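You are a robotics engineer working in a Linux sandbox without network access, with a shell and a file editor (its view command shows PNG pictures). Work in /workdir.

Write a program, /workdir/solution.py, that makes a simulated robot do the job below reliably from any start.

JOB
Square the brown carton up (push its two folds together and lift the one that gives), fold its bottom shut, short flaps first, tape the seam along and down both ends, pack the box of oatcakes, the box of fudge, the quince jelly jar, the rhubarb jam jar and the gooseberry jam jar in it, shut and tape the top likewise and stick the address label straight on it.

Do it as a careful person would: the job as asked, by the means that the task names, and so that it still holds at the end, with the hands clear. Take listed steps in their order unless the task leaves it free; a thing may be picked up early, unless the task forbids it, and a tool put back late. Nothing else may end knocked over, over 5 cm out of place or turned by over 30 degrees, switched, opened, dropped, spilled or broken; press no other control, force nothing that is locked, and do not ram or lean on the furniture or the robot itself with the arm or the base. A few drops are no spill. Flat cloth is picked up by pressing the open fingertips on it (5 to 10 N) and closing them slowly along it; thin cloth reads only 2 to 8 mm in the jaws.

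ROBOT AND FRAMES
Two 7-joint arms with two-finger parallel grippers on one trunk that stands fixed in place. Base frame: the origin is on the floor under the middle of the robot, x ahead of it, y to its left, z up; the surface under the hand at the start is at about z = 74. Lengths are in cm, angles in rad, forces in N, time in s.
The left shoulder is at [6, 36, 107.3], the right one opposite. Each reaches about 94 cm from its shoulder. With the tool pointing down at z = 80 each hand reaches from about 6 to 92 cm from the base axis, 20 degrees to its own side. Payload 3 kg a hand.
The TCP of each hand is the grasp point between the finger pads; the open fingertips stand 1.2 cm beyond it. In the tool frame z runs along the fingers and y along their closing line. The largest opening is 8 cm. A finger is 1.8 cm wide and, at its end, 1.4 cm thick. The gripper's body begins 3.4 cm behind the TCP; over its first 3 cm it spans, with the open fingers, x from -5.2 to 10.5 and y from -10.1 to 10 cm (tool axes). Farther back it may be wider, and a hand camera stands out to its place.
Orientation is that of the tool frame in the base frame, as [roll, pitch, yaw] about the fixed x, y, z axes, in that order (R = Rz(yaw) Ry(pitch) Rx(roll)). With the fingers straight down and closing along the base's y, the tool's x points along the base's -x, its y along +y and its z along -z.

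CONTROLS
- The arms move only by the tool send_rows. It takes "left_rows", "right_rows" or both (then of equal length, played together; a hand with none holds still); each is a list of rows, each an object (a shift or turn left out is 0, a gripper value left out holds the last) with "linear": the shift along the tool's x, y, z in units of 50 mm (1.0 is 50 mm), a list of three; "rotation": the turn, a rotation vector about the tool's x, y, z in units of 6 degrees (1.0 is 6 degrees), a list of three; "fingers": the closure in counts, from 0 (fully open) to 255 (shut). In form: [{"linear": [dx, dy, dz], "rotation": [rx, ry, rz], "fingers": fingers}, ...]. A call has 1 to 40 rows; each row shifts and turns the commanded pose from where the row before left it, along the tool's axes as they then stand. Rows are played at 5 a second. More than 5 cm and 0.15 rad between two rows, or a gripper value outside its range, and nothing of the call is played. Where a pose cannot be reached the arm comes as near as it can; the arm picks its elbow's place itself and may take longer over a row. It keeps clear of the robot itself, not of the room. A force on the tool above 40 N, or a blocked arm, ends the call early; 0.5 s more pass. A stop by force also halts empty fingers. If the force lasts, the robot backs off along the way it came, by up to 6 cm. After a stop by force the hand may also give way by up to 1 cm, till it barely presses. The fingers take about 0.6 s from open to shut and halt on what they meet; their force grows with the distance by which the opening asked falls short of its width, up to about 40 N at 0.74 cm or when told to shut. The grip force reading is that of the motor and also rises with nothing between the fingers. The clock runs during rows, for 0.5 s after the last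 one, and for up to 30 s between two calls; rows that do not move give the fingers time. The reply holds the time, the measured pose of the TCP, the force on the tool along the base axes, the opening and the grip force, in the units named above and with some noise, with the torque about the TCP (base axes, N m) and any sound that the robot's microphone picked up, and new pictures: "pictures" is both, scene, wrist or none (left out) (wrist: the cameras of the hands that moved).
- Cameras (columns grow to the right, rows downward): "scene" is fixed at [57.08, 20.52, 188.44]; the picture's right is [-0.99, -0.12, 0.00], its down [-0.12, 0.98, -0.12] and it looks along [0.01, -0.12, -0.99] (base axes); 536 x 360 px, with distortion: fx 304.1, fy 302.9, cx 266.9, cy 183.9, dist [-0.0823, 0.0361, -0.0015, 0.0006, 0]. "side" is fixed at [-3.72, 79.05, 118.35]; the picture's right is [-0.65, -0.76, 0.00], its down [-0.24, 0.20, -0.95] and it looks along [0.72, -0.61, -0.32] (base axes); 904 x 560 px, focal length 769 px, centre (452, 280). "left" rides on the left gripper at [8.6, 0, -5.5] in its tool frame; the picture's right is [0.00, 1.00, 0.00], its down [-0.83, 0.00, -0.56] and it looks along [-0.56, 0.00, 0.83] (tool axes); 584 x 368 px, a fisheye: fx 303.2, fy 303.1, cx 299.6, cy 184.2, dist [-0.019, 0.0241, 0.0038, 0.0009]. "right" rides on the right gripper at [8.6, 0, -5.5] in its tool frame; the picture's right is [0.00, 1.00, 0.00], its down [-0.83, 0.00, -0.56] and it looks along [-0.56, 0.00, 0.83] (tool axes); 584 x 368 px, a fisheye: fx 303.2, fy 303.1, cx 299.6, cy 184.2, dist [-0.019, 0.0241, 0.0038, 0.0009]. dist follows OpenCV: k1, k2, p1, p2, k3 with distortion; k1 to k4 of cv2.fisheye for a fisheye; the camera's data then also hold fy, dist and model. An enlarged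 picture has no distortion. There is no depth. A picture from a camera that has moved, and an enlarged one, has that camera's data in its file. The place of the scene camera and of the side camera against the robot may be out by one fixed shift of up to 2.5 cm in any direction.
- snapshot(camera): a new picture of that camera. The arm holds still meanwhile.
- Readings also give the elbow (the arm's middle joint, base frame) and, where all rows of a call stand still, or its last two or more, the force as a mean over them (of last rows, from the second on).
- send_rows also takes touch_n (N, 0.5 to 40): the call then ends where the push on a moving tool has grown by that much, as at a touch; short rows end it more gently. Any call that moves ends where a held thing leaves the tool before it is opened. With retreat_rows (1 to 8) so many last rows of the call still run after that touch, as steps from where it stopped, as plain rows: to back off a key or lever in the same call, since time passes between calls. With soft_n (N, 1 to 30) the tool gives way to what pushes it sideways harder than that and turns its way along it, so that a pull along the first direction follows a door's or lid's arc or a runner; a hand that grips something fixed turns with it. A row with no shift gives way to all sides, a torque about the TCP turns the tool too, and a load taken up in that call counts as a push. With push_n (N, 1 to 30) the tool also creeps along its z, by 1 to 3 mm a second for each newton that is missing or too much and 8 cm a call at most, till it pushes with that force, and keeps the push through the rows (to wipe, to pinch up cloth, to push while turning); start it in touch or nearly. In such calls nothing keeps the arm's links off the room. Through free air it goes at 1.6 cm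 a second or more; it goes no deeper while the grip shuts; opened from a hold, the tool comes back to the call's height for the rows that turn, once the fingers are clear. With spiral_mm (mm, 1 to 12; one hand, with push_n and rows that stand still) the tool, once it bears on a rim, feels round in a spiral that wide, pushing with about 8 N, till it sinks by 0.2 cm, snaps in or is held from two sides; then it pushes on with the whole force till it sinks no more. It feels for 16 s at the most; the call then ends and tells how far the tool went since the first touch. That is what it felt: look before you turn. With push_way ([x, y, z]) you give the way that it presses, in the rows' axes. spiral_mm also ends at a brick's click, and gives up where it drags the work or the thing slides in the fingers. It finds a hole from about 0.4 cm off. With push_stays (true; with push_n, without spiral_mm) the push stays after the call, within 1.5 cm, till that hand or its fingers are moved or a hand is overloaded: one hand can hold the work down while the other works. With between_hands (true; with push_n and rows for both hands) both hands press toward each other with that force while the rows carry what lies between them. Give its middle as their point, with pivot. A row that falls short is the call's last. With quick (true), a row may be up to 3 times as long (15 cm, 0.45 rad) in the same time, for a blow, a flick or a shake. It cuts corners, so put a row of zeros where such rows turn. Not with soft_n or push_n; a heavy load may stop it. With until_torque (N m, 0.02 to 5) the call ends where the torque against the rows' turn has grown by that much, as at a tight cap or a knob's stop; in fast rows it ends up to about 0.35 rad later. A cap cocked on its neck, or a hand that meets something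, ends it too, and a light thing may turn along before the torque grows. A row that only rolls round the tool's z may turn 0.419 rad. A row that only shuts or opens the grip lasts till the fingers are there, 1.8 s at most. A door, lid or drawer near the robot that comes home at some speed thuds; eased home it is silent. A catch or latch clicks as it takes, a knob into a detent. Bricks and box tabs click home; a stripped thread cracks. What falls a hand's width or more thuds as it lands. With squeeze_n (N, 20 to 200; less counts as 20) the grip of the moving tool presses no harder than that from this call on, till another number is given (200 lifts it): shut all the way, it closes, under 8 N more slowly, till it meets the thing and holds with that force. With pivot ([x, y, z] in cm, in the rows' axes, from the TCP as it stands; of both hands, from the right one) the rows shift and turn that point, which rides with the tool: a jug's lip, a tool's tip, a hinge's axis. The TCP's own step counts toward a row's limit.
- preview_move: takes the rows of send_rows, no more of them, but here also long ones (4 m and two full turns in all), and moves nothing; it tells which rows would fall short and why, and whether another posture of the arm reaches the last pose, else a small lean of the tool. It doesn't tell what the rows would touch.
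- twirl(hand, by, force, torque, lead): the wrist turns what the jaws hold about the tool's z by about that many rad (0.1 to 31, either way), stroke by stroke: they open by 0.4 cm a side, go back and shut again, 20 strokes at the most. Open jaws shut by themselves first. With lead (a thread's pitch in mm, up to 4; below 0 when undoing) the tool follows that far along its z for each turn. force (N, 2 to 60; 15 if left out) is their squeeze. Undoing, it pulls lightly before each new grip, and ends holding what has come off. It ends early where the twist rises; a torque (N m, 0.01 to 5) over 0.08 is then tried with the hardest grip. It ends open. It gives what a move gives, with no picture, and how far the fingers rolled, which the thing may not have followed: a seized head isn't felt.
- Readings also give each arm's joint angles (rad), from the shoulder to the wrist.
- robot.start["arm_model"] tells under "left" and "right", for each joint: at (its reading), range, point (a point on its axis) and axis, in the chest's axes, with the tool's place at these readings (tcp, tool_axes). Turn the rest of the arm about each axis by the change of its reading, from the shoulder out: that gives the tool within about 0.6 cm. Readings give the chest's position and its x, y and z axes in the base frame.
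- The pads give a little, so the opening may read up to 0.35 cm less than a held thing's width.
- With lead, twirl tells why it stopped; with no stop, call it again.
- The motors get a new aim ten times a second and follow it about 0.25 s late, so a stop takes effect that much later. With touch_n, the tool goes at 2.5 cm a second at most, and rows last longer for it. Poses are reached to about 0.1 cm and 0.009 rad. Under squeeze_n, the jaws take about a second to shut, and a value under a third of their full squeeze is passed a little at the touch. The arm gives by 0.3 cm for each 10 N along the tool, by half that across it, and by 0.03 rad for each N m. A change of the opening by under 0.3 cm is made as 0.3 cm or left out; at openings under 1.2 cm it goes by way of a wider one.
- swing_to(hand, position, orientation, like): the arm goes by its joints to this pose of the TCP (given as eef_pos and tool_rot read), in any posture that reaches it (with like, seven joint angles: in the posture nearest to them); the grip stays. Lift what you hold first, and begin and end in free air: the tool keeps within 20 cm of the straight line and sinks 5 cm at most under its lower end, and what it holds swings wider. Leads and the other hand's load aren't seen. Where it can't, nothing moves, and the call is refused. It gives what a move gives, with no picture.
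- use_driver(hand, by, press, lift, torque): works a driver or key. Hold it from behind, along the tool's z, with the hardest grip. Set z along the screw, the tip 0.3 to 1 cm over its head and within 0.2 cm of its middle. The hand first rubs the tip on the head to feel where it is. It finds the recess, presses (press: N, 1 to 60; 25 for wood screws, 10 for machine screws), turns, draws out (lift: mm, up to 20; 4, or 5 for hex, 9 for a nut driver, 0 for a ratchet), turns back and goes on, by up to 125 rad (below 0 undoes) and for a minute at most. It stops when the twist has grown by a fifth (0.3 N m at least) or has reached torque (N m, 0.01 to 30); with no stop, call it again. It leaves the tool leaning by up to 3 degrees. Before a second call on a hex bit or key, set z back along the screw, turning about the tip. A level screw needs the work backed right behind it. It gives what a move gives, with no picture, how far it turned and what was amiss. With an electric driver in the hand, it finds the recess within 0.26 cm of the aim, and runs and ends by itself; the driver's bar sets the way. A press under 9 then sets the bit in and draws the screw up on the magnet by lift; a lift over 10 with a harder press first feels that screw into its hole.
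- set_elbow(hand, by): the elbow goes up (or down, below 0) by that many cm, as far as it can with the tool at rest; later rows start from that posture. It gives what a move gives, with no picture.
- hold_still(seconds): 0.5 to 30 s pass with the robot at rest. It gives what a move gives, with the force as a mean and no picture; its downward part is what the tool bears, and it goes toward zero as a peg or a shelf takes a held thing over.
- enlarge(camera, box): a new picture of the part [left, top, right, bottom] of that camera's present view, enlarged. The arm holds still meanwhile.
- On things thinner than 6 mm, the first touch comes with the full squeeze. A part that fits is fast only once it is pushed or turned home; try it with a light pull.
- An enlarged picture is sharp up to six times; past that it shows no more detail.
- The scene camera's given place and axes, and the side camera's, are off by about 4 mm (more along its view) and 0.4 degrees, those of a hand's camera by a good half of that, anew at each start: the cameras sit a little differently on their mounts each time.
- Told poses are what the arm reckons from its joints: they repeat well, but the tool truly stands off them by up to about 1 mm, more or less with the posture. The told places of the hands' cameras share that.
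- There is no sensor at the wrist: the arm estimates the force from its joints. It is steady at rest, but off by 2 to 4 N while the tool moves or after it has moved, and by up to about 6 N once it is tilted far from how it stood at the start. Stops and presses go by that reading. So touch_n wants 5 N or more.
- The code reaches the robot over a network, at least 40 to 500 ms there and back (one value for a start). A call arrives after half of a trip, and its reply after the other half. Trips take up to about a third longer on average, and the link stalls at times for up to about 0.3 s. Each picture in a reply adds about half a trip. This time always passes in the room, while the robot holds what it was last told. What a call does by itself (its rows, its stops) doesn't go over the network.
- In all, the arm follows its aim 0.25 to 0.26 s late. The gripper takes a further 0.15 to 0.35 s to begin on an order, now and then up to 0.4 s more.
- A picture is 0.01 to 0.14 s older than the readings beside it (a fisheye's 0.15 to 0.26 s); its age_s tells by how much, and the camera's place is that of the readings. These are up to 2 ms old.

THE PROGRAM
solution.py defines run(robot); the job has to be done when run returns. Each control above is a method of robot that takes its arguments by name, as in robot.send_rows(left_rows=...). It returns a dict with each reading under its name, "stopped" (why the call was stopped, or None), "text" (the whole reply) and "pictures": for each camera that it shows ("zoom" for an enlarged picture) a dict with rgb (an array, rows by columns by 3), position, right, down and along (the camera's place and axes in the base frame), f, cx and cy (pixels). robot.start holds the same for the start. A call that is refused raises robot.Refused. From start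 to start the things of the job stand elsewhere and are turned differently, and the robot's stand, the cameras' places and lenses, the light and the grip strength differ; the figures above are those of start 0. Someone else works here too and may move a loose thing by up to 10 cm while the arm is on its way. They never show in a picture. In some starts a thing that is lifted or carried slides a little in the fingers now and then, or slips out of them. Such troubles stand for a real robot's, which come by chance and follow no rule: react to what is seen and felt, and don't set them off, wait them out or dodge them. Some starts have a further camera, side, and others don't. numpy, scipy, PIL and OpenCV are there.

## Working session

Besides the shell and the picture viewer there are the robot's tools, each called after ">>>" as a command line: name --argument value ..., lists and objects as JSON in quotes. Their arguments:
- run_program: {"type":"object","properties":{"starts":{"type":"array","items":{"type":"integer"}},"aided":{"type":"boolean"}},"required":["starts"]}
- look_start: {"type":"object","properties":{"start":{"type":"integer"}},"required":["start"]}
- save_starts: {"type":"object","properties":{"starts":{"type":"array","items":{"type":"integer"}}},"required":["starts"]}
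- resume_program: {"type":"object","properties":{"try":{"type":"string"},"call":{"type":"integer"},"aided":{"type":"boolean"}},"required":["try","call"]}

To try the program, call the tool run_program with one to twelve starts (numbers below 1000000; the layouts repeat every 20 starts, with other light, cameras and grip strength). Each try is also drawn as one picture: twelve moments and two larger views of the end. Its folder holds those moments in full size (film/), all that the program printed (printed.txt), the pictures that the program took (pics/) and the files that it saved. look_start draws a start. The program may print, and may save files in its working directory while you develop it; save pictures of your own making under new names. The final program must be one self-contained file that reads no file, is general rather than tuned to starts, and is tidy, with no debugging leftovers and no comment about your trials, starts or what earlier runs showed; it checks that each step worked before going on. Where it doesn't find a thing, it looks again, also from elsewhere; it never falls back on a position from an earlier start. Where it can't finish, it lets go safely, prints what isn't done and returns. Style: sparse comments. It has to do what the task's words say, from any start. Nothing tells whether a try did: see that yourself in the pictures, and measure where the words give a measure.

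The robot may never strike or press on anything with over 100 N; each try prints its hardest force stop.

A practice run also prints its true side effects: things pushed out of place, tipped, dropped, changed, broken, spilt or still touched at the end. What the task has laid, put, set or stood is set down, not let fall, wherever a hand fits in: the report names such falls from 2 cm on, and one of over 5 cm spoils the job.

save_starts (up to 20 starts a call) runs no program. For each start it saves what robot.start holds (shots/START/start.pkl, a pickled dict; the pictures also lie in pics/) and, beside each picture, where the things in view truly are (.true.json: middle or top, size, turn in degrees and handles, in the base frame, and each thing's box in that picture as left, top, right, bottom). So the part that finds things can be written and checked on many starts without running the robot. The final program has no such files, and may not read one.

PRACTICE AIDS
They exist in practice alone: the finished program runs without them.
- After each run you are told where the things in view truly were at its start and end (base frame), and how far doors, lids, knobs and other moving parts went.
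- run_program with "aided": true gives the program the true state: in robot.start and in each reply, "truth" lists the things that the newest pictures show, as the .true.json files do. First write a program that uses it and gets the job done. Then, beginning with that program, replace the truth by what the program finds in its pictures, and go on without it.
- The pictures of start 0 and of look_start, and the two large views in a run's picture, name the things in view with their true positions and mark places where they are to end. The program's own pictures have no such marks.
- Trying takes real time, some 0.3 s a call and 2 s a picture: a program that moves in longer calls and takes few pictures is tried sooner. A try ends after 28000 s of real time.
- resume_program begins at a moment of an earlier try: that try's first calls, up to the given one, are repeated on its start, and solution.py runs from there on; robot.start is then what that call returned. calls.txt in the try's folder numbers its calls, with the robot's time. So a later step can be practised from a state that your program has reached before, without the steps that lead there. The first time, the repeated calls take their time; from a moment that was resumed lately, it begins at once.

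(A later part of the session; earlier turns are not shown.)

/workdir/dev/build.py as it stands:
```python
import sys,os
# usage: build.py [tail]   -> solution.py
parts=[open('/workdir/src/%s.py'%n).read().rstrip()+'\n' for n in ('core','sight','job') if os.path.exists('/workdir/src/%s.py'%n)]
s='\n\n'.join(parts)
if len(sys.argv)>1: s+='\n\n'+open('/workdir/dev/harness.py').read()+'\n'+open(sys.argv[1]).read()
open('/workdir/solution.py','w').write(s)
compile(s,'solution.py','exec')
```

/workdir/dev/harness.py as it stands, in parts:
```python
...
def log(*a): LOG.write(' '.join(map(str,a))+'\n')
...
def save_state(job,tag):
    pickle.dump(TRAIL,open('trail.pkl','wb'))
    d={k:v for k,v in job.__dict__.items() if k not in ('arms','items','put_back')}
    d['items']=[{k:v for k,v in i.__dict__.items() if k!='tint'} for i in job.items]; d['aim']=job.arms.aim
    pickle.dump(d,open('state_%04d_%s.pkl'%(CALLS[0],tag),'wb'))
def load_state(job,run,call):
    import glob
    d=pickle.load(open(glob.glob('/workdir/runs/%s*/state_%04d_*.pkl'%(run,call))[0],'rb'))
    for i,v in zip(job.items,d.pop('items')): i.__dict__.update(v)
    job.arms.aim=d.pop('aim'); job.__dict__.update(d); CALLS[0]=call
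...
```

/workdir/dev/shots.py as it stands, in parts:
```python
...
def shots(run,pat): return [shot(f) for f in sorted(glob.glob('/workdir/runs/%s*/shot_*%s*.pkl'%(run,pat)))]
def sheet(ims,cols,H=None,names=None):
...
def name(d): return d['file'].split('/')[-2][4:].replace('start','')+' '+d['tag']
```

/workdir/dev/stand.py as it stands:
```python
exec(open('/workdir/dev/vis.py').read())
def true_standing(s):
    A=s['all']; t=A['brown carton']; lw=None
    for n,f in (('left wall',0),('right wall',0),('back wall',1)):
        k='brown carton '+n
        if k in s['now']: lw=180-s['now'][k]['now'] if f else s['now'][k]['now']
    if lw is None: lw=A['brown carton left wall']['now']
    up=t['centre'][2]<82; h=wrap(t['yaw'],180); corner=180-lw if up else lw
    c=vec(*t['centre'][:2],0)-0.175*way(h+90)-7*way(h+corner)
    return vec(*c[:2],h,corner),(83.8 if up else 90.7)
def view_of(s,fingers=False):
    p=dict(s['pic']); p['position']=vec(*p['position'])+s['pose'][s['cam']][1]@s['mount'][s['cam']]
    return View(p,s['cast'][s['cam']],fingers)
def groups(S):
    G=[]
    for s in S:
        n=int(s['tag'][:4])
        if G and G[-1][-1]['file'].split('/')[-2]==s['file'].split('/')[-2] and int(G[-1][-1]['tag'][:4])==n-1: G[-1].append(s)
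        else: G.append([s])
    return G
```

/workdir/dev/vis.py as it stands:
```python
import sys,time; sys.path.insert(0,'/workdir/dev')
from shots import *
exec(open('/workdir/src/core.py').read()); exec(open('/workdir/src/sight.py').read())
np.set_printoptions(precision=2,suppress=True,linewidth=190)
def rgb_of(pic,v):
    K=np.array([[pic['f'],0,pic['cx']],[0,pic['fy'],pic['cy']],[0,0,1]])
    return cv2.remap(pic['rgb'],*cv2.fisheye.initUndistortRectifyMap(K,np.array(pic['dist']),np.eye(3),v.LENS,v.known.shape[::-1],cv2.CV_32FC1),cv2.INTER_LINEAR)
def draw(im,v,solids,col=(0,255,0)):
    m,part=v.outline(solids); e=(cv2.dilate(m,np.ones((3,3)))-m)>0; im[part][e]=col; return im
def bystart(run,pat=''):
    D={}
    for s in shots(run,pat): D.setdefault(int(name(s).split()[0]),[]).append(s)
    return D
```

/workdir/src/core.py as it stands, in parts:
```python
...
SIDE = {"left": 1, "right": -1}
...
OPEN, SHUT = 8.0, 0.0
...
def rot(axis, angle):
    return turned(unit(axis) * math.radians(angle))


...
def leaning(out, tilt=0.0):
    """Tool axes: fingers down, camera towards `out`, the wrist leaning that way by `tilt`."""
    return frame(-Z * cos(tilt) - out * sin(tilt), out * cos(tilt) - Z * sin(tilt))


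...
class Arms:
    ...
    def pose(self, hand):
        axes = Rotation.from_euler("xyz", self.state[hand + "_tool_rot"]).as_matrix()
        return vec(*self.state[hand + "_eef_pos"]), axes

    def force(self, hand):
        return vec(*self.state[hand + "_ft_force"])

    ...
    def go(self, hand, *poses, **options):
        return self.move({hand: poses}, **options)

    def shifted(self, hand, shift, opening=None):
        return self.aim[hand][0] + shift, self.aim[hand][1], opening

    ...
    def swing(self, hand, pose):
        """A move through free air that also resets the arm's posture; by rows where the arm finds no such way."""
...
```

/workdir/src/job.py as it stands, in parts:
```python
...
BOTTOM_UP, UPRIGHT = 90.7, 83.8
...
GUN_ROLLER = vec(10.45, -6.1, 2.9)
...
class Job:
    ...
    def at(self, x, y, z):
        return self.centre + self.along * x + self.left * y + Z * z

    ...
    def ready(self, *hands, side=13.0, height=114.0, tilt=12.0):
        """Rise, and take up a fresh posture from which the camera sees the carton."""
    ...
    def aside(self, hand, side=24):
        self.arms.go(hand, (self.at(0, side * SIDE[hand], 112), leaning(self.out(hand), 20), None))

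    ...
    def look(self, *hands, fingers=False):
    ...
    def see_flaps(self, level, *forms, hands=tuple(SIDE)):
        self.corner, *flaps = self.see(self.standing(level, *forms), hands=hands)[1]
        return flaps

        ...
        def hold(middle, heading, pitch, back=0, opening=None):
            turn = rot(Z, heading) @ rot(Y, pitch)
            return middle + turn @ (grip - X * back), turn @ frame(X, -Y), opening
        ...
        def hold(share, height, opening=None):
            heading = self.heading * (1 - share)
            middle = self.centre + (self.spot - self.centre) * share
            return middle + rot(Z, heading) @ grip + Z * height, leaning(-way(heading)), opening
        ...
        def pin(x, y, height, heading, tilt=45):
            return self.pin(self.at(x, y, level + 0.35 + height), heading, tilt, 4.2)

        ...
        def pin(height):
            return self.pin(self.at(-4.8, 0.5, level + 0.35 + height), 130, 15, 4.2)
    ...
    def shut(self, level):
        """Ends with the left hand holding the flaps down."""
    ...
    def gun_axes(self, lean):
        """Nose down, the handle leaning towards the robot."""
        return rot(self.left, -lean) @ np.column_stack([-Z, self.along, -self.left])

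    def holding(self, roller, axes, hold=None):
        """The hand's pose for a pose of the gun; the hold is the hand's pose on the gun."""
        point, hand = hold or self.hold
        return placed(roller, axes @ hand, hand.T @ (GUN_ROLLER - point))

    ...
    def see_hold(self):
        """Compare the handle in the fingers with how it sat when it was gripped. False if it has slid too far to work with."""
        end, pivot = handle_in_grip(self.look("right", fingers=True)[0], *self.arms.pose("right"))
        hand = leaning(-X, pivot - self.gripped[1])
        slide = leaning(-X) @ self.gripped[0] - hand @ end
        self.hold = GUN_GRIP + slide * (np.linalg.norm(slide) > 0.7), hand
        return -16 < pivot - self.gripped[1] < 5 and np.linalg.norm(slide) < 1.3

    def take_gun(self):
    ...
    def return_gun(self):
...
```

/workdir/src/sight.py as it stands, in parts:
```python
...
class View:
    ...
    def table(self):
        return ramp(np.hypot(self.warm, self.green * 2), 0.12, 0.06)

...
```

View /tmp/m.png

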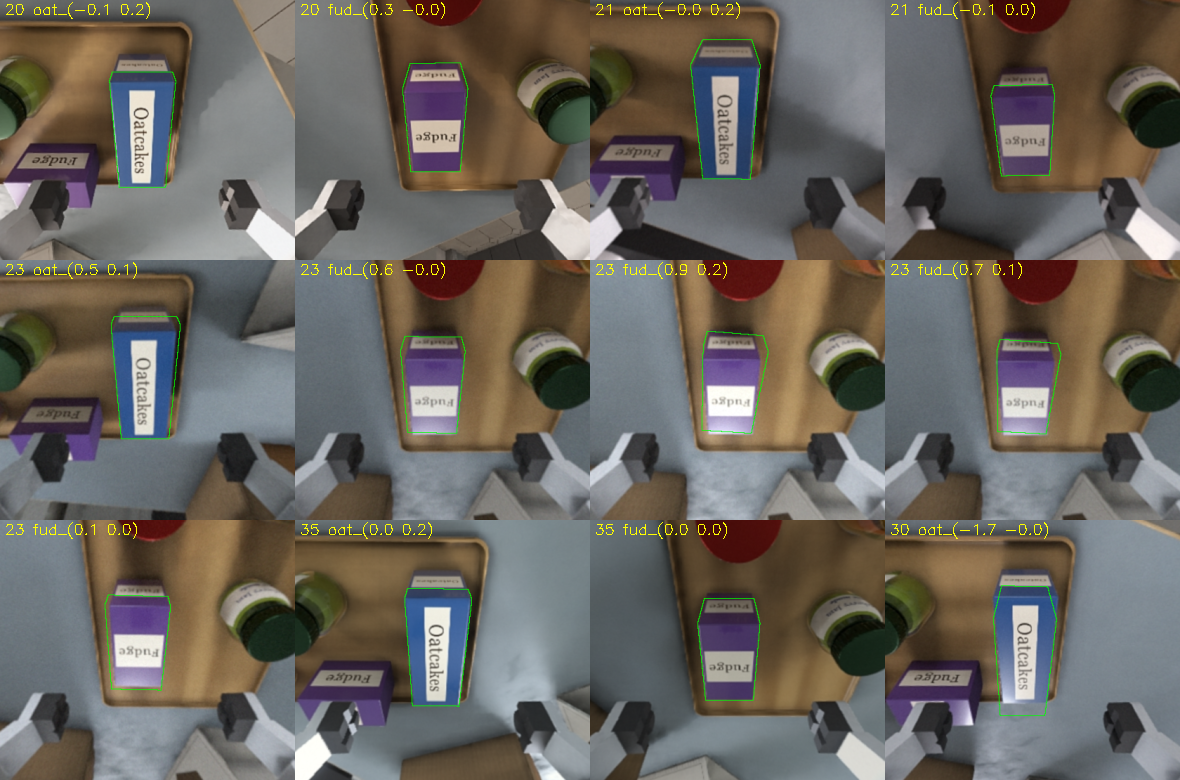

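```bash
cd /workdir; for s in 34; do grep -E "^#[0-9]+ (unroll|tape)" runs/064_start$s/log.txt | sed -E 's/ w2\.[0-9]//; s/ \| .*[0-9] heard/ heard/; s/ \| .*//' | cut -c1-90 | awk '{$1="";$3="";print}' | paste - - | cut -c1-170; done
```

```text
 tape:1133  R[ 57.8 -11.9 112.4] F[ 2 -2 -4]	 tape:1134  R[ 59.2 -8.1 112.5] F[ 2 -2 -3]
 tape:1138  R[ 62.2 3.8 105.2] F[ 2 -4 -2]	 unroll:1121  R[ 61.9 3.8 105.2] F[ 4 -3 -3]
 unroll:1121  R[ 61.6 3.8 105.2] F[ 4 -3 -3]	 unroll:1121  R[ 61.3 3.8 105.2] F[ 4 -3 -3]
 unroll:1121  R[ 61.1 3.9 105.2] F[ 6 -4 -2]	 unroll:1121  R[ 60.8 3.8 105.1] F[ 8 -3 -2]
 unroll:1121  R[ 60.5 3.9 105.2] F[ 8 -4 -3] heard: rip	 unroll:1121  R[ 60.2 3.9 106.5] F[ 6 -4 -4] heard: rip
 unroll:1121  R[ 60.2 3.9 108.5] F[ 5 -3 -4] heard: rip	 tape:1142  R[ 59.9 3.9 110.2] F[ 5 -3 -1] heard: rip
 unroll:1121  R[ 58. 4.2 110.6] F[ 5 -3 4] heard: rip	 unroll:1121  R[ 55.5 4.4 110.6] F[ 5 -3 4] heard: rip
 unroll:1121  R[ 53. 4.7 110.6] F[ 5 -2 4] heard: rip	 tape:1144  L[ 51.3 26.4 102.1] F[-2 -1 -3] w7.9
 unroll:1121  R[ 50.2 5. 110.6] F[ 4 -3 4] heard: rip	 unroll:1121  R[ 46.8 5.3 110.5] F[ 4 -2 4] heard: rip
 unroll:1121  R[ 42.7 5.6 110.4] F[ 4 -2 3] heard: rip	 unroll:1121  R[ 37.7 6.1 109.8] F[ 4 -2 3] heard: rip
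 unroll:1121  R[ 32.2 6.7 108.5] F[ 4 -2 1] heard: rip, rip	 tape:1147  L[53.8 11.5 93.6] F[-3 -1 -5] w7.9
 tape:1148  L[53.9 11.5 92.3] F[-1 -1 13] w7.9	 tape:1150  R[ 22.8 7.6 102. ] F[ 4 -2 -1]
 unroll:1121  R[ 23.6 7.6 102. ] F[ 2 -2 -3]	 unroll:1121  R[ 23.6 7.6 100.2] F[ 3 -3 -1]
 unroll:1121  R[23.6 7.6 98.7] F[ 2 -3 -1]	 unroll:1121  R[23.9 7.5 98.7] F[ 2 -3 -2]
 unroll:1121  R[24.1 7.5 98.6] F[-2 -3 -2]	 unroll:1121  R[24.3 7.5 98.6] F[-2 -2 -2]
 unroll:1121  R[24.6 7.5 98.6] F[-2 -3 -2]	 unroll:1121  R[25. 7.5 98.7] F[-2 -2 -2]
 unroll:1121  R[25.2 7.5 98.8] F[-2 -2 -3]	 tape:1153  R[ 25.3 7.4 100.5] F[ 3 -2 -4]
 tape:1153  R[ 26.8 7.3 101.8] F[ 1 -2 -4]	 tape:1153  R[ 28. 7.2 102.5] F[ 1 -2 -4]
 tape:1153  R[ 29. 7.1 103. ] F[ 1 -2 -4]	 tape:1153  R[ 30.3 7. 103.6] F[ 2 -3 -3]
 tape:1153  R[ 31.4 6.9 104. ] F[ 2 -2 -4]	 tape:1156  R[ 29.3 7. 112.5] F[ 2 -2 -5]
 tape:1157  L[ 55.1 23.5 106.6] F[ 0 -1 -2] w7.9	 tape:1133  R[ 56.6 -11.9 105.5] F[ 1 -3 -4]
 tape:1134  R[ 57.8 -8.1 105.6] F[ 3 -3 -4]	 tape:1138  R[60.5 3.7 98.2] F[ 3 -1 -2]
 unroll:1121  R[60.2 3.7 98.2] F[ 4 -1 -3]	 unroll:1121  R[59.9 3.8 98.2] F[ 5 -2 -3]
 unroll:1121  R[59.5 3.8 98.2] F[ 4 -2 -3]	 unroll:1121  R[59.4 3.8 98.2] F[ 6 -2 -3]
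 unroll:1121  R[59.1 3.8 98.3] F[ 7 -2 -4]	 unroll:1121  R[58.8 3.8 98.3] F[ 8 -1 -4] heard: rip
 unroll:1121  R[58.6 3.8 99.6] F[ 8 -1 -4]	 unroll:1121  R[58.3 3.8 99.7] F[ 8 -1 -4]
 unroll:1121  R[57.9 3.9 99.7] F[ 8 -1 -3]	 unroll:1121  R[ 58.4 3.9 101.6] F[ 5 -2 -4]
 unroll:1121  R[ 58.2 3.9 101.6] F[ 8 -2 -4] heard: rip	 tape:1142  R[ 57.7 4. 103.3] F[ 5 -2 -3] heard: rip
 unroll:1121  R[ 55.8 4.1 103.7] F[ 6 -3 5]	 unroll:1121  R[ 53.2 4.4 103.8] F[ 5 -2 6] heard: rip
 unroll:1121  R[ 50.7 4.6 103.8] F[ 6 -2 7] heard: rip	 tape:1144  L[49.1 26.3 95.4] F[-2 0 -1] w8.0 q3=-1.1 heard: rip
 unroll:1121  R[ 47.9 4.8 103.8] F[ 5 -2 7] heard: rip	 unroll:1121  R[ 44.6 5.1 103.7] F[ 6 -3 8] heard: rip
 unroll:1121  R[ 40.4 5.4 103.5] F[ 5 -2 6] heard: rip	 unroll:1121  R[ 35.4 5.8 102.9] F[ 3 -1 6] heard: rip
 unroll:1121  R[ 29.9 6.2 101.6] F[ 4 -2 4] heard: rip, rip	 tape:1147  L[52. 11.6 86.6] F[-2 -1 0] w8.0
 tape:1148  L[52. 11.5 85.4] F[-7 1 16] w8.0	 tape:1150  R[21. 6.9 95. ] F[ 3 -2 -2]
 unroll:1121  R[21.8 6.8 94.9] F[ 0 -2 -4]	 unroll:1121  R[21.8 6.8 93.1] F[ 2 -2 -2]
 unroll:1121  R[21.8 6.8 91.7] F[ 2 -3 -2]	 unroll:1121  R[22.1 6.8 91.7] F[ 1 -2 -2]
 unroll:1121  R[22.3 6.8 91.6] F[-2 -2 -2]	 unroll:1121  R[22.6 6.7 91.7] F[-3 -2 -2]
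 unroll:1121  R[22.9 6.7 91.6] F[-3 -2 -2]	 unroll:1121  R[23.1 6.7 91.6] F[-3 -2 -2]
 unroll:1121  R[23.4 6.6 91.6] F[-3 -2 -2]	 tape:1153  R[23.6 6.7 93.4] F[ 3 -2 -4]
 tape:1153  R[25.1 6.6 94.7] F[ 1 -2 -4]	 tape:1153  R[26.1 6.5 95.4] F[ 2 -1 -2]
 tape:1153  R[27.3 6.4 96.1] F[ 1 -1 -4]	 tape:1153  R[28.4 6.4 96.6] F[ 3 -2 -4]
 tape:1153  R[29.6 6.3 97. ] F[ 2 -2 -4]	 tape:1156  R[ 27.5 6.4 105.4] F[ 2 -2 -3]
 tape:1157  L[52.8 23.4 99.7] F[-2 -3 -3] w8.0 q3=-1.0	
```

```bash
cd /workdir; grep -n -E "heard: .*snap" runs/064_start3[04]/log.txt runs/063_start*/log.txt runs/058_start21/log.txt | cut -c1-200; grep -A16 -m1 "tape:1148" runs/064_start34/log.txt | cut -c1-150;  grep -A12 -m1 "tape:1148" runs/064_start30/log.txt | cut -c1-150; ls runs/064_start34/film runs/064_start34/shot*taped*
```

```text
runs/064_start30/log.txt:137:#146 withdraw:1110 t=273 R[ 63.2 -16.2 113.6] F[-1  1 -4] w2.2 heard: snap
runs/064_start34/log.txt:142:#152 withdraw:1110 t=270 R[ 56.  -11.7 113.5] F[ 2 -1 -3] w2.2 heard: snap
runs/064_start34/log.txt:385:#418 withdraw:1110 t=747 R[ 54.5 -11.6 106.7] F[ 4 -3 -2] w2.2 heard: snap
runs/063_start23/log.txt:126:#135 tape:1148 t=262 R[ 39.    3.  102.2] F[-11   3  -3] w2.2 heard: snap
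runs/063_start30/log.txt:131:#140 tape:1148 t=260 R[ 36.9  -0.6 101.6] F[-3  0 -5] w2.4 heard: snap
runs/058_start21/log.txt:120:#125 tape:945 t=239 R[ 29.7   4.6 102.4] F[-2  0 -5] w2.2 heard: snap
runs/058_start21/log.txt:326:#343 tape:945 t=621 R[29.4  4.5 95.5] F[-4  1 -6] w2.2 heard: snap
#132 tape:1148 t=241 L[53.9 11.5 92.3] F[-1 -1 13] w7.9
#133 tape:1150 t=246 R[ 22.8   7.6 102. ] F[ 4 -2 -1] w2.2
#134 unroll:1121 t=248 R[ 23.6   7.6 102. ] F[ 2 -2 -3] w2.2
#135 unroll:1121 t=249 R[ 23.6   7.6 100.2] F[ 3 -3 -1] w2.2
#136 unroll:1121 t=250 R[23.6  7.6 98.7] F[ 2 -3 -1] w2.2
#137 unroll:1121 t=251 R[23.9  7.5 98.7] F[ 2 -3 -2] w2.2
#138 unroll:1121 t=252 R[24.1  7.5 98.6] F[-2 -3 -2] w2.2
#139 unroll:1121 t=252 R[24.3  7.5 98.6] F[-2 -2 -2] w2.2
#140 unroll:1121 t=253 R[24.6  7.5 98.6] F[-2 -3 -2] w2.3
#141 unroll:1121 t=254 R[25.   7.5 98.7] F[-2 -2 -2] w2.3
#142 unroll:1121 t=255 R[25.2  7.5 98.8] F[-2 -2 -3] w2.4
#143 tape:1153 t=256 R[ 25.3   7.4 100.5] F[ 3 -2 -4] w2.4
#144 tape:1153 t=258 R[ 26.8   7.3 101.8] F[ 1 -2 -4] w2.4
#145 tape:1153 t=259 R[ 28.    7.2 102.5] F[ 1 -2 -4] w2.4
#146 tape:1153 t=260 R[ 29.    7.1 103. ] F[ 1 -2 -4] w2.3
#147 tape:1153 t=261 R[ 30.3   7.  103.6] F[ 2 -3 -3] w2.3
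#148 tape:1153 t=262 R[ 31.4   6.9 104. ] F[ 2 -2 -4] w2.2
#126 tape:1148 t=242 L[61.3  7.2 92.3] F[-2  0 13] w7.9
#127 tape:1150 t=248 R[ 30.1   3.2 102. ] F[-1 -1 -3] w2.2
#128 unroll:1121 t=249 R[ 30.9   3.2 102. ] F[-2  1 -4] w2.2
#129 unroll:1121 t=250 R[ 30.9   3.2 100.2] F[-1  0 -2] w2.2
#130 unroll:1121 t=252 R[30.9  3.2 98.7] F[ 0  0 -3] w2.2
#131 unroll:1121 t=252 R[31.2  3.1 98.7] F[ 0  1 -4] w2.2
#132 unroll:1121 t=253 R[31.5  3.1 98.6] F[-2  1 -4] w2.2
#133 unroll:1121 t=254 R[31.7  3.1 98.7] F[-5  1 -4] w2.2 | [57.9, 8.8, 85.9] 175.0/90
#134 unroll:1121 t=255 R[32.1  3.1 98.7] F[-5  1 -3] w2.3
#135 unroll:1121 t=256 R[32.4  3.  98.7] F[-6  1 -3] w2.3
#136 unroll:1121 t=257 R[32.6  3.  98.6] F[-6  2 -4] w2.4
#137 tape:1153 t=258 R[ 32.7   3.  100.5] F[ 0  0 -4] w2.4
#138 tape:1153 t=260 R[ 34.2   2.8 101.7] F[-1  0 -5] w2.4
runs/064_start34/shot_029_0161_taped_left.pkl
runs/064_start34/shot_030_0162_taped_right.pkl
runs/064_start34/shot_075_0427_taped_left.pkl
runs/064_start34/shot_076_0428_taped_right.pkl

runs/064_start34/film:
00_0s.png
01_36s.png
02_81s.png
03_116s.png
04_170s.png
05_247s.png
06_353s.png
07_451s.png
08_533s.png
09_627s.png
10_734s.png
11_846s.png
```

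```bash
cd /workdir; ls runs/064_start34/state*
cat > /tmp/t.py <<'E'
def fine(job,robot,level):
    arms=job.arms; self=job
    def gun(x,z,lean,y=0): return self.holding(self.at(x,y,level+0.35+z),self.gun_axes(lean))
    def steady(height): return self.pin(self.at(4,5.5,level+0.35+height),90,45,OPEN)
    VERBOSE[0]=False; words_=[]
    def to(x,z,lean):
        n=arms.heard['rip']; s=arms.heard['snap']; arms.go('right',gun(x,z,lean),step=.6)
        p,R=arms.pose('right'); r=rot(Z,-self.heading)@(p+R@self.hold[1].T@(GUN_ROLLER-self.hold[0])-self.at(0,0,level+.35))
        log('F %.1f %.1f %d | %.1f %.1f | F %.0f %.0f %s%s'%(x,z,lean,r[0],r[2],*(rot(Z,-self.heading)@arms.force('right'))[::2],'R'*(arms.heard['rip']-n),'S'*(arms.heard['snap']-s)))
        return arms.heard['rip']>n
    arms.go("right", gun(10, 3, 10, -16)); arms.swing("right", gun(11, 3, 10, -12)); self.see_hold()
    arms.go("right", gun(12.8, 3, 10, -2), gun(12.8, 1, 10), gun(12.8, -4.4, 10))
    x=12.4
    while not to(x,-4.4,10) and x>10: x-=.3
    x-=.25
    for z in np.arange(-4,0.1,.5): to(x,z,10)
    to(x-.1,.4,10); to(x-.3,.7,10); to(x-.6,.8,10)
    for u in np.arange(x-1,-10.6,-.6):
        lean=np.interp(-u,[-3.75,-1.25,1.25,3.75,6.25,8.75,10.5],[10,11,14,19,27,37,50]); to(u,.8,lean)
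        if 3<u<=3.6: arms.go("left", arms.shifted("left", Z * 4), self.pin(self.at(-5, 12, level + 8), 90, 15, OPEN),self.pin(self.at(0, 20, level + 10), 90, 45, OPEN))
    arms.go("left", steady(4), steady(1)); arms.go("left", steady(-0.8), step=0.4)
    to(-11.4,.7,54); to(-12.4,.6,58); to(-12.6,-1.2,60)
    x=-11.8
    while not to(x,-1.2,60) and x<-9.9: x+=.3
    x+=.25
    for z in np.arange(-1.6,-4.9,-.4): to(x,z,60)
    for lean in (56,52,48,44,40,36,32,28):
        to(x,-4.8,lean)
        if arms.heard['snap']: break
    arms.go("right", gun(-14, -4.5, lean), gun(-14, 4, 30), step=2)
    arms.go("left", steady(5), (steady(14)[0] + self.left * 12, *steady(0)[1:]))
    arms.go("right", gun(-4, 4, 20, -8), gun(8, 4, 10, -16)); self.return_gun(); log('heard',arms.heard)
def ends(job,level):
    arms=job.arms
    job.ready(*SIDE); job.see_flaps(level,(90,90))
    arms.swing('left',(job.at(-8,0,level+12),leaning(-job.along,10))); job.look('left',fingers=True); job.ready('left',side=22)
    arms.swing('right',(job.at(4,0,level+12),leaning(job.along,0))); job.look('right',fingers=True); job.ready('right')
def trial(robot):
    job=JOB[0]=Job(robot); load_state(job,'064_start34',61)
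    job.shut(BOTTOM_UP); job.take_gun(); save_state(job,'gun'); fine(job,robot,BOTTOM_UP); save_state(job,'taped'); ends(job,BOTTOM_UP)
E
python3 dev/build.py /tmp/t.py
```

```text
runs/064_start34/state_0000_0.pkl
runs/064_start34/state_0008_1.pkl
runs/064_start34/state_0016_2.pkl
runs/064_start34/state_0050_3.pkl
runs/064_start34/state_0069_4.pkl
runs/064_start34/state_0162_5.pkl
runs/064_start34/state_0192_6.pkl
runs/064_start34/state_0305_7.pkl
runs/064_start34/state_0428_8.pkl
```

```bash
cd /workdir; sed -i "s/'064_start34',61/'064_start34',69/" /tmp/t.py; python3 dev/build.py /tmp/t.py; sed -n 68,71p runs/064_start34/calls.txt | cut -c1-100
```

```text
68 118.9 s snapshot
69 119.1 s snapshot
70 120.9 s swing_to
71 121.8 s swing_to
```

>>> resume_program --try "runs/064_start34" --call 69 --aided true

```text
start 34: the program ran to its end; ended at 324 s after 142 calls; force stops 0; side effects: none; picture: runs/065_start34/film.png
truly, at the start (base frame, cm): brown carton middle [45.4, 5.7, 74.2], turned -90.0 degrees; box of oatcakes middle [45.3, 44.0, 77.4], turned -11.0 degrees; brown carton inside top [41.2, 5.7, 81.3], turned -90.0 degrees; box of fudge middle [50.5, 34.0, 77.1], turned -11.0 degrees; quince jelly jar middle [39.2, 25.3, 77.5], turned -11.0 degrees; rhubarb jam jar middle [48.2, 24.6, 77.5], turned -11.0 degrees; gooseberry jam jar middle [40.9, 34.2, 77.5], turned -11.0 degrees; address label middle [48.9, -44.3, 81.5], turned -90.0 degrees; preserves tray middle [45.4, 33.8, 74.5], turned -11.0 degrees; brown carton back wall middle [45.5, -8.3, 75.1], turned to 178.0 degrees (shut 90.0, open 0.0); brown carton back top flap middle [53.8, -8.3, 75.1], turned to 0.0 degrees (shut 90.0, open 0.0); brown carton back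 bottom flap middle [37.1, -8.3, 75.1], turned to 0.0 degrees (shut 90.0, open 0.0); brown carton right bottom flap middle [37.5, -11.3, 74.4], turned to -0.0 degrees (shut 90.0, open 0.0); brown carton front top flap middle [53.8, 5.7, 74.2], turned to 0.0 degrees (shut 90.0, open 0.0); brown carton left wall middle [45.5, 8.7, 74.8], turned to 2.0 degrees (shut 90.0, open 0.0); brown carton left top flap middle [53.4, 8.7, 74.8], turned to 0.0 degrees (shut 90.0, open 0.0)
truly, at the end (base frame, cm): brown carton middle [50.9, 12.9, 85.9], turned 175.0 degrees; box of oatcakes middle [45.3, 44.0, 77.4], turned -11.0 degrees; brown carton inside top [50.3, 5.8, 90.1], turned 175.0 degrees; box of fudge middle [50.5, 34.0, 77.1], turned -11.0 degrees; quince jelly jar middle [39.2, 25.3, 77.5], turned -11.0 degrees; rhubarb jam jar middle [48.2, 24.6, 77.5], turned -11.0 degrees; gooseberry jam jar middle [40.9, 34.2, 77.5], turned -11.0 degrees; address label middle [48.9, -44.3, 81.5], turned -90.0 degrees; brown carton back bottom flap middle [49.3, 2.2, 90.7], turned to 90.2 degrees (shut 90.0, open 0.0); brown carton right bottom flap middle [43.3, 6.2, 90.3], turned to 89.9 degrees (shut 90.0, open 0.0); brown carton left bottom flap middle [56.6, 5.4, 90.3], turned to 89.9 degrees (shut 90.0, open 0.0); brown carton front bottom flap middle [50.6, 9.4, 90.7], turned to 90.3 degrees (shut 90.0, open 0.0); brown carton back wall middle [49.0, -1.3, 85.9], turned to 92.8 degrees (shut 90.0, open 0.0); brown carton right wall middle [39.8, 6.7, 85.9], turned to 87.2 degrees (shut 90.0, open 0.0); brown carton left wall middle [60.1, 4.9, 85.9], turned to 87.2 degrees (shut 90.0, open 0.0); brown carton back top flap middle [49.0, -1.2, 77.5], turned to 1.4 degrees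 (shut 90.0, open 0.0)
truly, parts that move: brown carton back wall turns from 90 (shut) to 0 (open) degrees: 178 at the start, 45 to 178 on the way, 92.8 at the end; brown carton back top flap turns from 90 (shut) to 0 (open) degrees: 0 at the start, -0.1 to 4.6 on the way, 1.4 at the end; brown carton back bottom flap turns from 90 (shut) to 0 (open) degrees: 0 at the start, -1.9 to 90.3 on the way, 90.2 at the end; brown carton right bottom flap turns from 90 (shut) to 0 (open) degrees: -0 at the start, -0.1 to 103.4 on the way, 89.9 at the end; brown carton front top flap turns from 90 (shut) to 0 (open) degrees: 0 at the start, -0.8 to 2.9 on the way, 1.6 at the end; brown carton left wall turns from 90 (shut) to 0 (open) degrees: 2 at the start, 2 to 135 on the way, 87.2 at the end; brown carton left top flap turns from 90 (shut) to 0 (open) degrees: 0 at the start, 0 to 0.2 on the way, 0.2 at the end; brown carton front bottom flap turns from 90 (shut) to 0 (open) degrees: 0 at the start, -1.5 to 90.3 on the way, 90.3 at the end
```

```bash
cd /workdir; grep -E "^F |^heard|FAILED|RETRY" runs/065_start34/log.txt | cut -c3- | paste - - - | column -t -s$'\t' | cut -c1-150; cat > /tmp/v.py <<'E'
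exec(open('/workdir/dev/stand.py').read())
S=shots('065','ends'); sheet([s['pic']['rgb'] for s in S],2,None,[name(s) for s in S])
E
python3 /tmp/v.py
```

```text
bash: column: command not found
```

View /tmp/m.png

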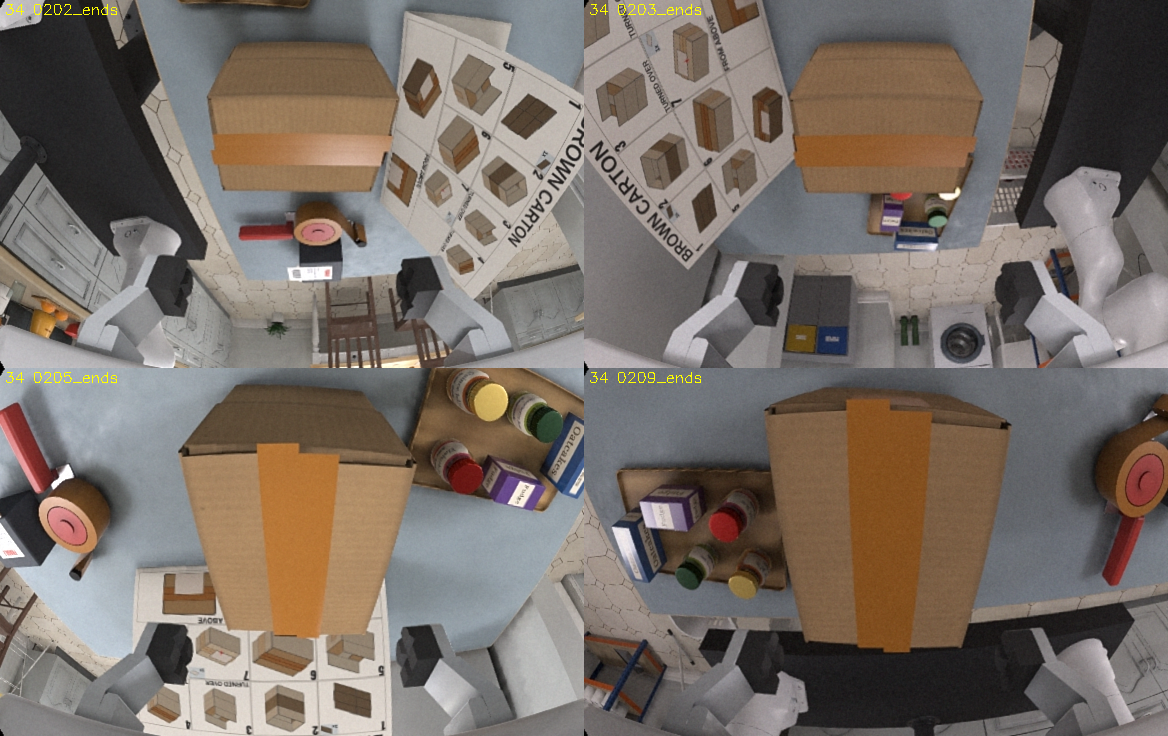

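```bash
cd /workdir; grep -E "^F |^heard|FAILED|RETRY" runs/065_start34/log.txt | cut -c3- | awk '{printf "%-46s%s",$0,(NR%3?"":"\n")}'
```

```text
12.4 -4.4 10 | 12.3 -4.4 | F 3 -3             12.1 -4.4 10 | 12.1 -4.4 | F 4 -3             11.8 -4.4 10 | 11.7 -4.4 | F 4 -3             
11.5 -4.4 10 | 11.7 -4.4 | F 5 -2             11.2 -4.4 10 | 11.6 -4.4 | F 7 -3             10.9 -4.4 10 | 11.4 -4.4 | F 8 -2 R           
10.6 -4.0 10 | 11.1 -4.0 | F 8 -3             10.6 -3.5 10 | 11.0 -3.5 | F 7 -4             10.6 -3.0 10 | 11.1 -3.0 | F 6 -4             
10.6 -2.5 10 | 11.1 -2.5 | F 6 -5             10.6 -2.0 10 | 11.1 -2.0 | F 6 -5             10.6 -1.5 10 | 11.1 -1.5 | F 5 -5             
10.6 -1.0 10 | 11.1 -1.0 | F 5 -6             10.6 -0.5 10 | 11.0 -0.5 | F 5 -4             10.6 0.0 10 | 10.9 0.0 | F 5 -2               
10.5 0.4 10 | 10.7 0.4 | F 5 -4               10.3 0.7 10 | 10.6 0.8 | F 5 -2               10.0 0.8 10 | 10.3 0.9 | F 6 -0 R             
9.6 0.8 10 | 10.0 1.0 | F 5 4                 9.0 0.8 10 | 9.1 1.1 | F 5 5                  8.4 0.8 10 | 8.4 1.1 | F 5 6 R                
7.8 0.8 10 | 7.9 1.1 | F 5 5                  7.2 0.8 10 | 7.3 1.1 | F 6 6                  6.6 0.8 10 | 6.7 1.1 | F 5 6 R                
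6.0 0.8 10 | 6.1 1.1 | F 5 6                  5.4 0.8 10 | 5.5 1.1 | F 5 6                  4.8 0.8 10 | 4.9 1.0 | F 5 5 R                
4.2 0.8 10 | 4.3 1.0 | F 5 5                  3.7 0.8 10 | 3.7 1.1 | F 5 6                  3.1 0.8 10 | 3.1 1.0 | F 4 6 R                
2.5 0.8 10 | 2.4 1.1 | F 3 6                  1.9 0.8 10 | 1.8 1.0 | F 4 5 R                1.3 0.8 11 | 1.3 1.1 | F 5 6                  
0.7 0.8 11 | 0.7 1.1 | F 5 5                  0.1 0.8 12 | 0.2 1.0 | F 5 7 R                -0.5 0.8 13 | -0.5 1.0 | F 5 5                
-1.1 0.8 13 | -1.1 1.0 | F 4 6                -1.7 0.8 14 | -1.7 1.0 | F 4 6 R              -2.3 0.8 16 | -2.2 1.0 | F 4 4                
-2.9 0.8 17 | -2.9 1.0 | F 4 4                -3.5 0.8 18 | -3.5 1.0 | F 5 5 R              -4.1 0.8 20 | -4.0 1.0 | F 5 6                
-4.7 0.8 22 | -4.5 1.0 | F 6 7                -5.3 0.8 24 | -5.2 1.0 | F 6 6 R              -5.9 0.8 26 | -5.7 1.0 | F 6 5                
-6.5 0.8 28 | -6.4 1.0 | F 5 4                -7.1 0.8 30 | -6.9 1.0 | F 5 4 R              -7.7 0.8 32 | -7.6 1.0 | F 5 2                
-8.3 0.8 35 | -8.2 0.9 | F 5 2 R              -8.9 0.8 38 | -8.8 0.9 | F 4 2                -9.5 0.8 42 | -9.5 0.9 | F 3 2                
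-10.1 0.8 47 | -10.1 0.9 | F 4 2              -11.4 0.7 54 | -11.5 0.6 | F 3 -1             -12.4 0.6 58 | -12.4 0.5 | F 3 -2             
-12.6 -1.2 60 | -12.6 -1.3 | F 2 -2           -11.8 -1.2 60 | -11.8 -1.2 | F 1 -3           -11.5 -1.2 60 | -11.6 -1.3 | F -0 -4          
-11.2 -1.2 60 | -11.5 -1.5 | F -2 -3          -10.9 -1.2 60 | -11.2 -1.5 | F -3 -2          -10.6 -1.2 60 | -10.9 -1.5 | F -3 -2          
-10.3 -1.2 60 | -10.7 -1.5 | F -2 -3          -10.0 -1.2 60 | -10.3 -1.5 | F -3 -2          -9.7 -1.2 60 | -10.1 -1.5 | F -3 -3           
-9.4 -1.6 60 | -9.8 -1.9 | F -2 -2            -9.4 -2.0 60 | -9.7 -2.3 | F -1 -1            -9.4 -2.4 60 | -9.8 -2.7 | F -1 -1            
-9.4 -2.8 60 | -9.8 -3.1 | F -0 -1            -9.4 -3.2 60 | -9.7 -3.5 | F -1 -2            -9.4 -3.6 60 | -9.7 -3.9 | F -1 -1            
-9.4 -4.0 60 | -9.7 -4.3 | F -1 -1            -9.4 -4.4 60 | -9.7 -4.7 | F -1 -1            -9.4 -4.8 60 | -9.7 -5.0 | F -1 -1            
-9.4 -4.8 56 | -9.6 -5.0 | F -1 -4            -9.4 -4.8 52 | -9.5 -4.9 | F 0 -4             -9.4 -4.8 48 | -9.5 -4.9 | F -1 -5 S          
ard Counter({'rip': 13, 'snap': 1})           
```

```bash
cd /workdir; f() { sed -E 's/ w2\.[0-9]//; s/ (bt|ft|lt|rt|bb|fb|lb|rb|lw|rw|Bw)=-?[0-9]+//g; s/ t=[0-9]+//' | cut -c1-110; }; grep -E "^#[0-9]+ (unroll|tape|hold_seam|fold_long)" runs/058_start21/log.txt | f | sed -n '9,19p;27,41p'; echo; grep -E "^#[0-9]+ (unroll|tape|hold_seam)" runs/063_start23/log.txt | f; grep -n "def tape" -A52 dev/job_ctx5.py | sed -n '22,53p'
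```

```text
#92 tape:929 R[ 59.6 -10.8 112.8] F[ 2  1 -6]
#93 tape:930 R[ 63.6   3.  105.1] F[ 0  1 -6]
#94 unroll:917 R[ 62.7   3.  105. ] F[ 3  0 -7]
#95 unroll:917 R[ 62.4   3.  105.1] F[ 2  0 -6]
#96 unroll:917 R[ 62.2   3.  105. ] F[ 2  0 -8]
#97 unroll:917 R[ 61.9   2.9 105.1] F[ 4  1 -7]
#98 unroll:917 R[ 61.6   3.  105.1] F[ 6  0 -6]
#99 unroll:917 R[ 61.4   3.  105.1] F[10  1 -6] heard: rip
#100 unroll:917 R[ 61.1   3.  106.4] F[ 9  2 -6]
#101 unroll:917 R[ 60.9   3.  106.4] F[ 8  2 -7]
#102 unroll:917 R[ 60.6   3.  106.4] F[ 8  0 -8]
#110 unroll:917 R[ 47.6   3.8 110.4] F[3 1 2] heard: rip
#111 unroll:917 R[ 43.5   3.9 110.2] F[2 0 1] heard: rip
#112 unroll:917 R[ 38.4   4.2 109.6] F[ 2  0 -1] heard: rip, rip
#113 unroll:917 R[ 33.    4.5 108.5] F[ 4  0 -2] heard: rip
#114 tape:939 L[54.5 10.5 93.5] F[ 0 -1  2] w8.0
#115 tape:940 L[54.6 10.5 92.3] F[ 1 -2 14] w8.0
#116 tape:942 R[ 23.5   4.9 102. ] F[ 2  2 -6] j4:0.10
#117 unroll:917 R[ 24.3   4.9 102. ] F[ 2  0 -6] j4:0.11
#118 unroll:917 R[ 24.3   4.9 100.2] F[ 2  1 -4] j4:0.11
#119 unroll:917 R[24.3  4.9 98.7] F[ 1  1 -4] j4:0.12
#120 unroll:917 R[24.6  4.8 98.7] F[ 0  1 -4]
#121 unroll:917 R[24.8  4.8 98.6] F[-3  0 -5]
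#122 unroll:917 R[25.1  4.9 98.6] F[-2  0 -4] | [50.9, 12.0, 85.9] 178.0/90 heard: rip
#123 tape:945 R[ 27.    4.7 100.5] F[-2  0 -5] | [50.9, 11.9, 85.9] 179.0/90
#124 tape:945 R[ 28.6   4.7 101.6] F[-2  2 -6] | [50.9, 11.8, 85.9] 180.0/90

#87 hold_seam:990 L[53.9  3.7 92.3] F[1 3 6] w4.2 | [60.7, 9.0, 85.9] 175.0/90
#88 hold_seam:991
#100 tape:1128 R[ 68.2 -15.9 112.4] F[-2  3 -4]
#101 tape:1129 R[ 69.6 -12.  112.5] F[-4  1 -6]
#103 tape:1133 R[ 72.4  -0.1 105.2] F[-4  1 -2] | [60.7, 9.0, 85.9] 175.0/90
#104 unroll:1116 R[ 72.1  -0.  105.2] F[-3  2 -2]
#105 unroll:1116 R[ 71.8   0.  105.2] F[-3  2 -2]
#106 unroll:1116 R[ 71.4   0.  105.2] F[-4  2 -2]
#107 unroll:1116 R[ 71.2   0.  105.2] F[-2  2 -3]
#108 unroll:1116 R[ 71.   -0.  105.2] F[ 0  1 -2]
#109 unroll:1116 R[ 70.7  -0.  105.2] F[ 1  2 -4] heard: rip
#110 unroll:1116 R[ 70.5  -0.1 106.6] F[ 2  2 -5]
#111 unroll:1116 R[ 70.2  -0.1 106.6] F[ 2  2 -3]
#112 unroll:1116 R[ 69.9  -0.  106.6] F[ 3  2 -4]
#113 unroll:1116 R[ 70.4  -0.  108.5] F[-2  3 -4] heard: rip
#114 tape:1137 R[ 70.1   0.1 110.2] F[-2  2 -1] heard: rip
#115 unroll:1116 R[ 68.1   0.4 110.5] F[-3  2  2] | [60.7, 8.9, 85.9] 175.0/90 heard: rip
#116 unroll:1116 R[ 65.7   0.5 110.5] F[-3  3  3] heard: rip
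#117 unroll:1116 R[ 63.2   0.7 110.5] F[-2  2  3] heard: rip
#118 tape:1139 L[ 61.4  22.6 102.2] F[ 1  0 -1] w8.0 | [60.7, 9.0, 85.9] 175.0/90
#119 unroll:1116 R[ 60.3   1.1 110.5] F[-5  2  4] heard: rip
#120 unroll:1116 R[ 56.9   1.3 110.4] F[-2  3  3] heard: rip
#121 unroll:1116 R[ 52.8   1.7 110.3] F[-3  3  4] | [60.7, 9.1, 85.9] 175.0/90 heard: rip
#122 unroll:1116 R[ 47.8   2.2 109.7] F[-3  3  1] heard: rip
#123 unroll:1116 R[ 42.3   2.7 108.4] F[-4  5  1] heard: rip, rip
#124 tape:1142 L[64.1  7.7 93.5] F[-1  0  0] w8.0
#125 tape:1143 L[64.   7.7 92.4] F[-4  0 15] w8.0
#126 tape:1145 R[ 32.9   3.5 101.8] F[-4  2 -2]
#127 unroll:1116 R[ 33.7   3.5 101.8] F[-4  2 -2]
#128 unroll:1116 R[ 33.7   3.5 100. ] F[-3  4 -4]
#129 unroll:1116 R[33.8  3.5 98.6] F[-4  3 -2]
#130 unroll:1116 R[34.   3.4 98.5] F[-4  3 -3]
#131 unroll:1116 R[34.2  3.5 98.6] F[-8  3 -2] | [60.7, 9.0, 85.9] 175.0/90
#132 unroll:1116 R[34.5  3.4 98.6] F[-10   3  -3] | [60.8, 9.0, 85.9] 175.0/90 heard: rip
#133 tape:1148 R[ 36.4   3.3 100.4] F[-8  3 -4] | [60.8, 9.0, 85.9] 176.0/90
#134 tape:1148 R[ 38.    3.1 101.6] F[-8  4 -4]
#135 tape:1148 R[ 39.    3.  102.2] F[-11   3  -3] heard: snap
#136 tape:1151 R[ 39.4   2.9 112.4] F[-4  3 -4]
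#137 tape:1152 L[ 65.1  19.7 106.5] F[1 1 0] w8.0 | [60.8, 9.1, 85.9] 176.0/90
414-                        break
415-                    give += 0.3
416-                if give != first:
417-                    give += 0.25
418-            return give
419-        arms.heard.clear()
420-        due = gaps = shift = 0
421-        arms.go("right", gun(10, 3, 10, -16))
422-        arms.swing("right", gun(11, 3, 10, -12))
423-        print("HOLD", self.see_hold())
424-        arms.go("right", gun(12.8, 3, 10, -2), gun(12.8, 1, 10), gun(12.8, -4.4, 10))
425-        shift = 0.6 - unroll([(11.5, z, 10) for z in (-4.4, -3, -1)], vec(-1, 0), -0.9)
426-        if not arms.heard["rip"]:
427-            raise Trouble("the tape did not stick")
428-        arms.go("right", gun(10.9 + shift, 0, 10), gun(10.7 + shift, 0.6, 10), step=0.5)
429-        give = unroll([(x, 0.8, 10) for x in (8.75, 6.25, 3.75)], vec(0, -1), 0)
430-        arms.go("left", arms.shifted("left", Z * 4), self.pin(self.at(-5, 12, level + 8), 90, 15, OPEN),
431-                self.pin(self.at(0, 20, level + 10), 90, 45, OPEN))
432-        give = unroll([(1.25, 0.8, 11), (-1.25, 0.8, 14), (-3.75, 0.8, 19), (-6.25, 0.8, 27), (-8.75, 0.8, 37)], vec(0, -1), give)
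433-        arms.go("left", steady(4), steady(1))
434-        arms.go("left", steady(-0.8), step=0.4)
435-        shift = 0
436-        arms.go("right", gun(-10.5, 0.8 - give, 50), gun(-12.4, 0.6, 58), gun(-12.6, -1.2, 60), step=0.5)
437-        wall = unroll([(-11.5, z, 60) for z in (-1.2, -3, -4.5)], vec(1, 0), -0.3) - 11.6
438-        for lean in (52, 46, 42, 38, 34, 30):
439-            arms.go("right", gun(wall, -4.5, lean), step=0.5)
440-            if arms.heard["snap"]:
441-                break
442-        arms.go("right", gun(-14, -4.5, lean), gun(-14, 4, 30), step=2)
443-        arms.go("left", steady(5), (steady(14)[0] + self.left * 12, *steady(0)[1:]))
444-        arms.go("right", gun(-4, 4, 20, -6), gun(8, 4, 10, -16))
445-        print("tape", due, gaps, arms.heard)
```

```bash
cd /workdir; ls runs/065_start34/state*; tail -2 runs/065_start34/calls.txt; cat > /tmp/t.py <<'E'
def ends(job,level):
    arms=job.arms
    job.aside('right',27)
    arms.swing('left',(job.at(-14,0,level+12),leaning(-job.along,10))); arms.go('left',(job.at(-14,0,level+3),leaning(-job.along,10),OPEN)); job.look('left',fingers=True); job.ready('left',side=22)
    arms.swing('right',(job.at(9,0,level+14),leaning(job.along,0))); arms.go('right',(job.at(9,0,level+4),leaning(job.along,0),OPEN)); job.look('right',fingers=True); job.ready('right')
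def trial(robot):
    job=JOB[0]=Job(robot); load_state(job,'065_start34',199); job.arms.aim={h:job.arms.pose(h) for h in SIDE}
    job.ready(*SIDE); job.see_flaps(BOTTOM_UP,(90,90)); ends(job,BOTTOM_UP)
E
python3 dev/build.py /tmp/t.py
```

```text
runs/065_start34/state_0108_gun.pkl
runs/065_start34/state_0198_taped.pkl
210 321.5 s send_rows
211 324.1 s swing_to
```

```bash
cd /workdir; sed -i "s/'065_start34',199/'065_start34',198/" /tmp/t.py; python3 dev/build.py /tmp/t.py
```

```text
(no output)
```

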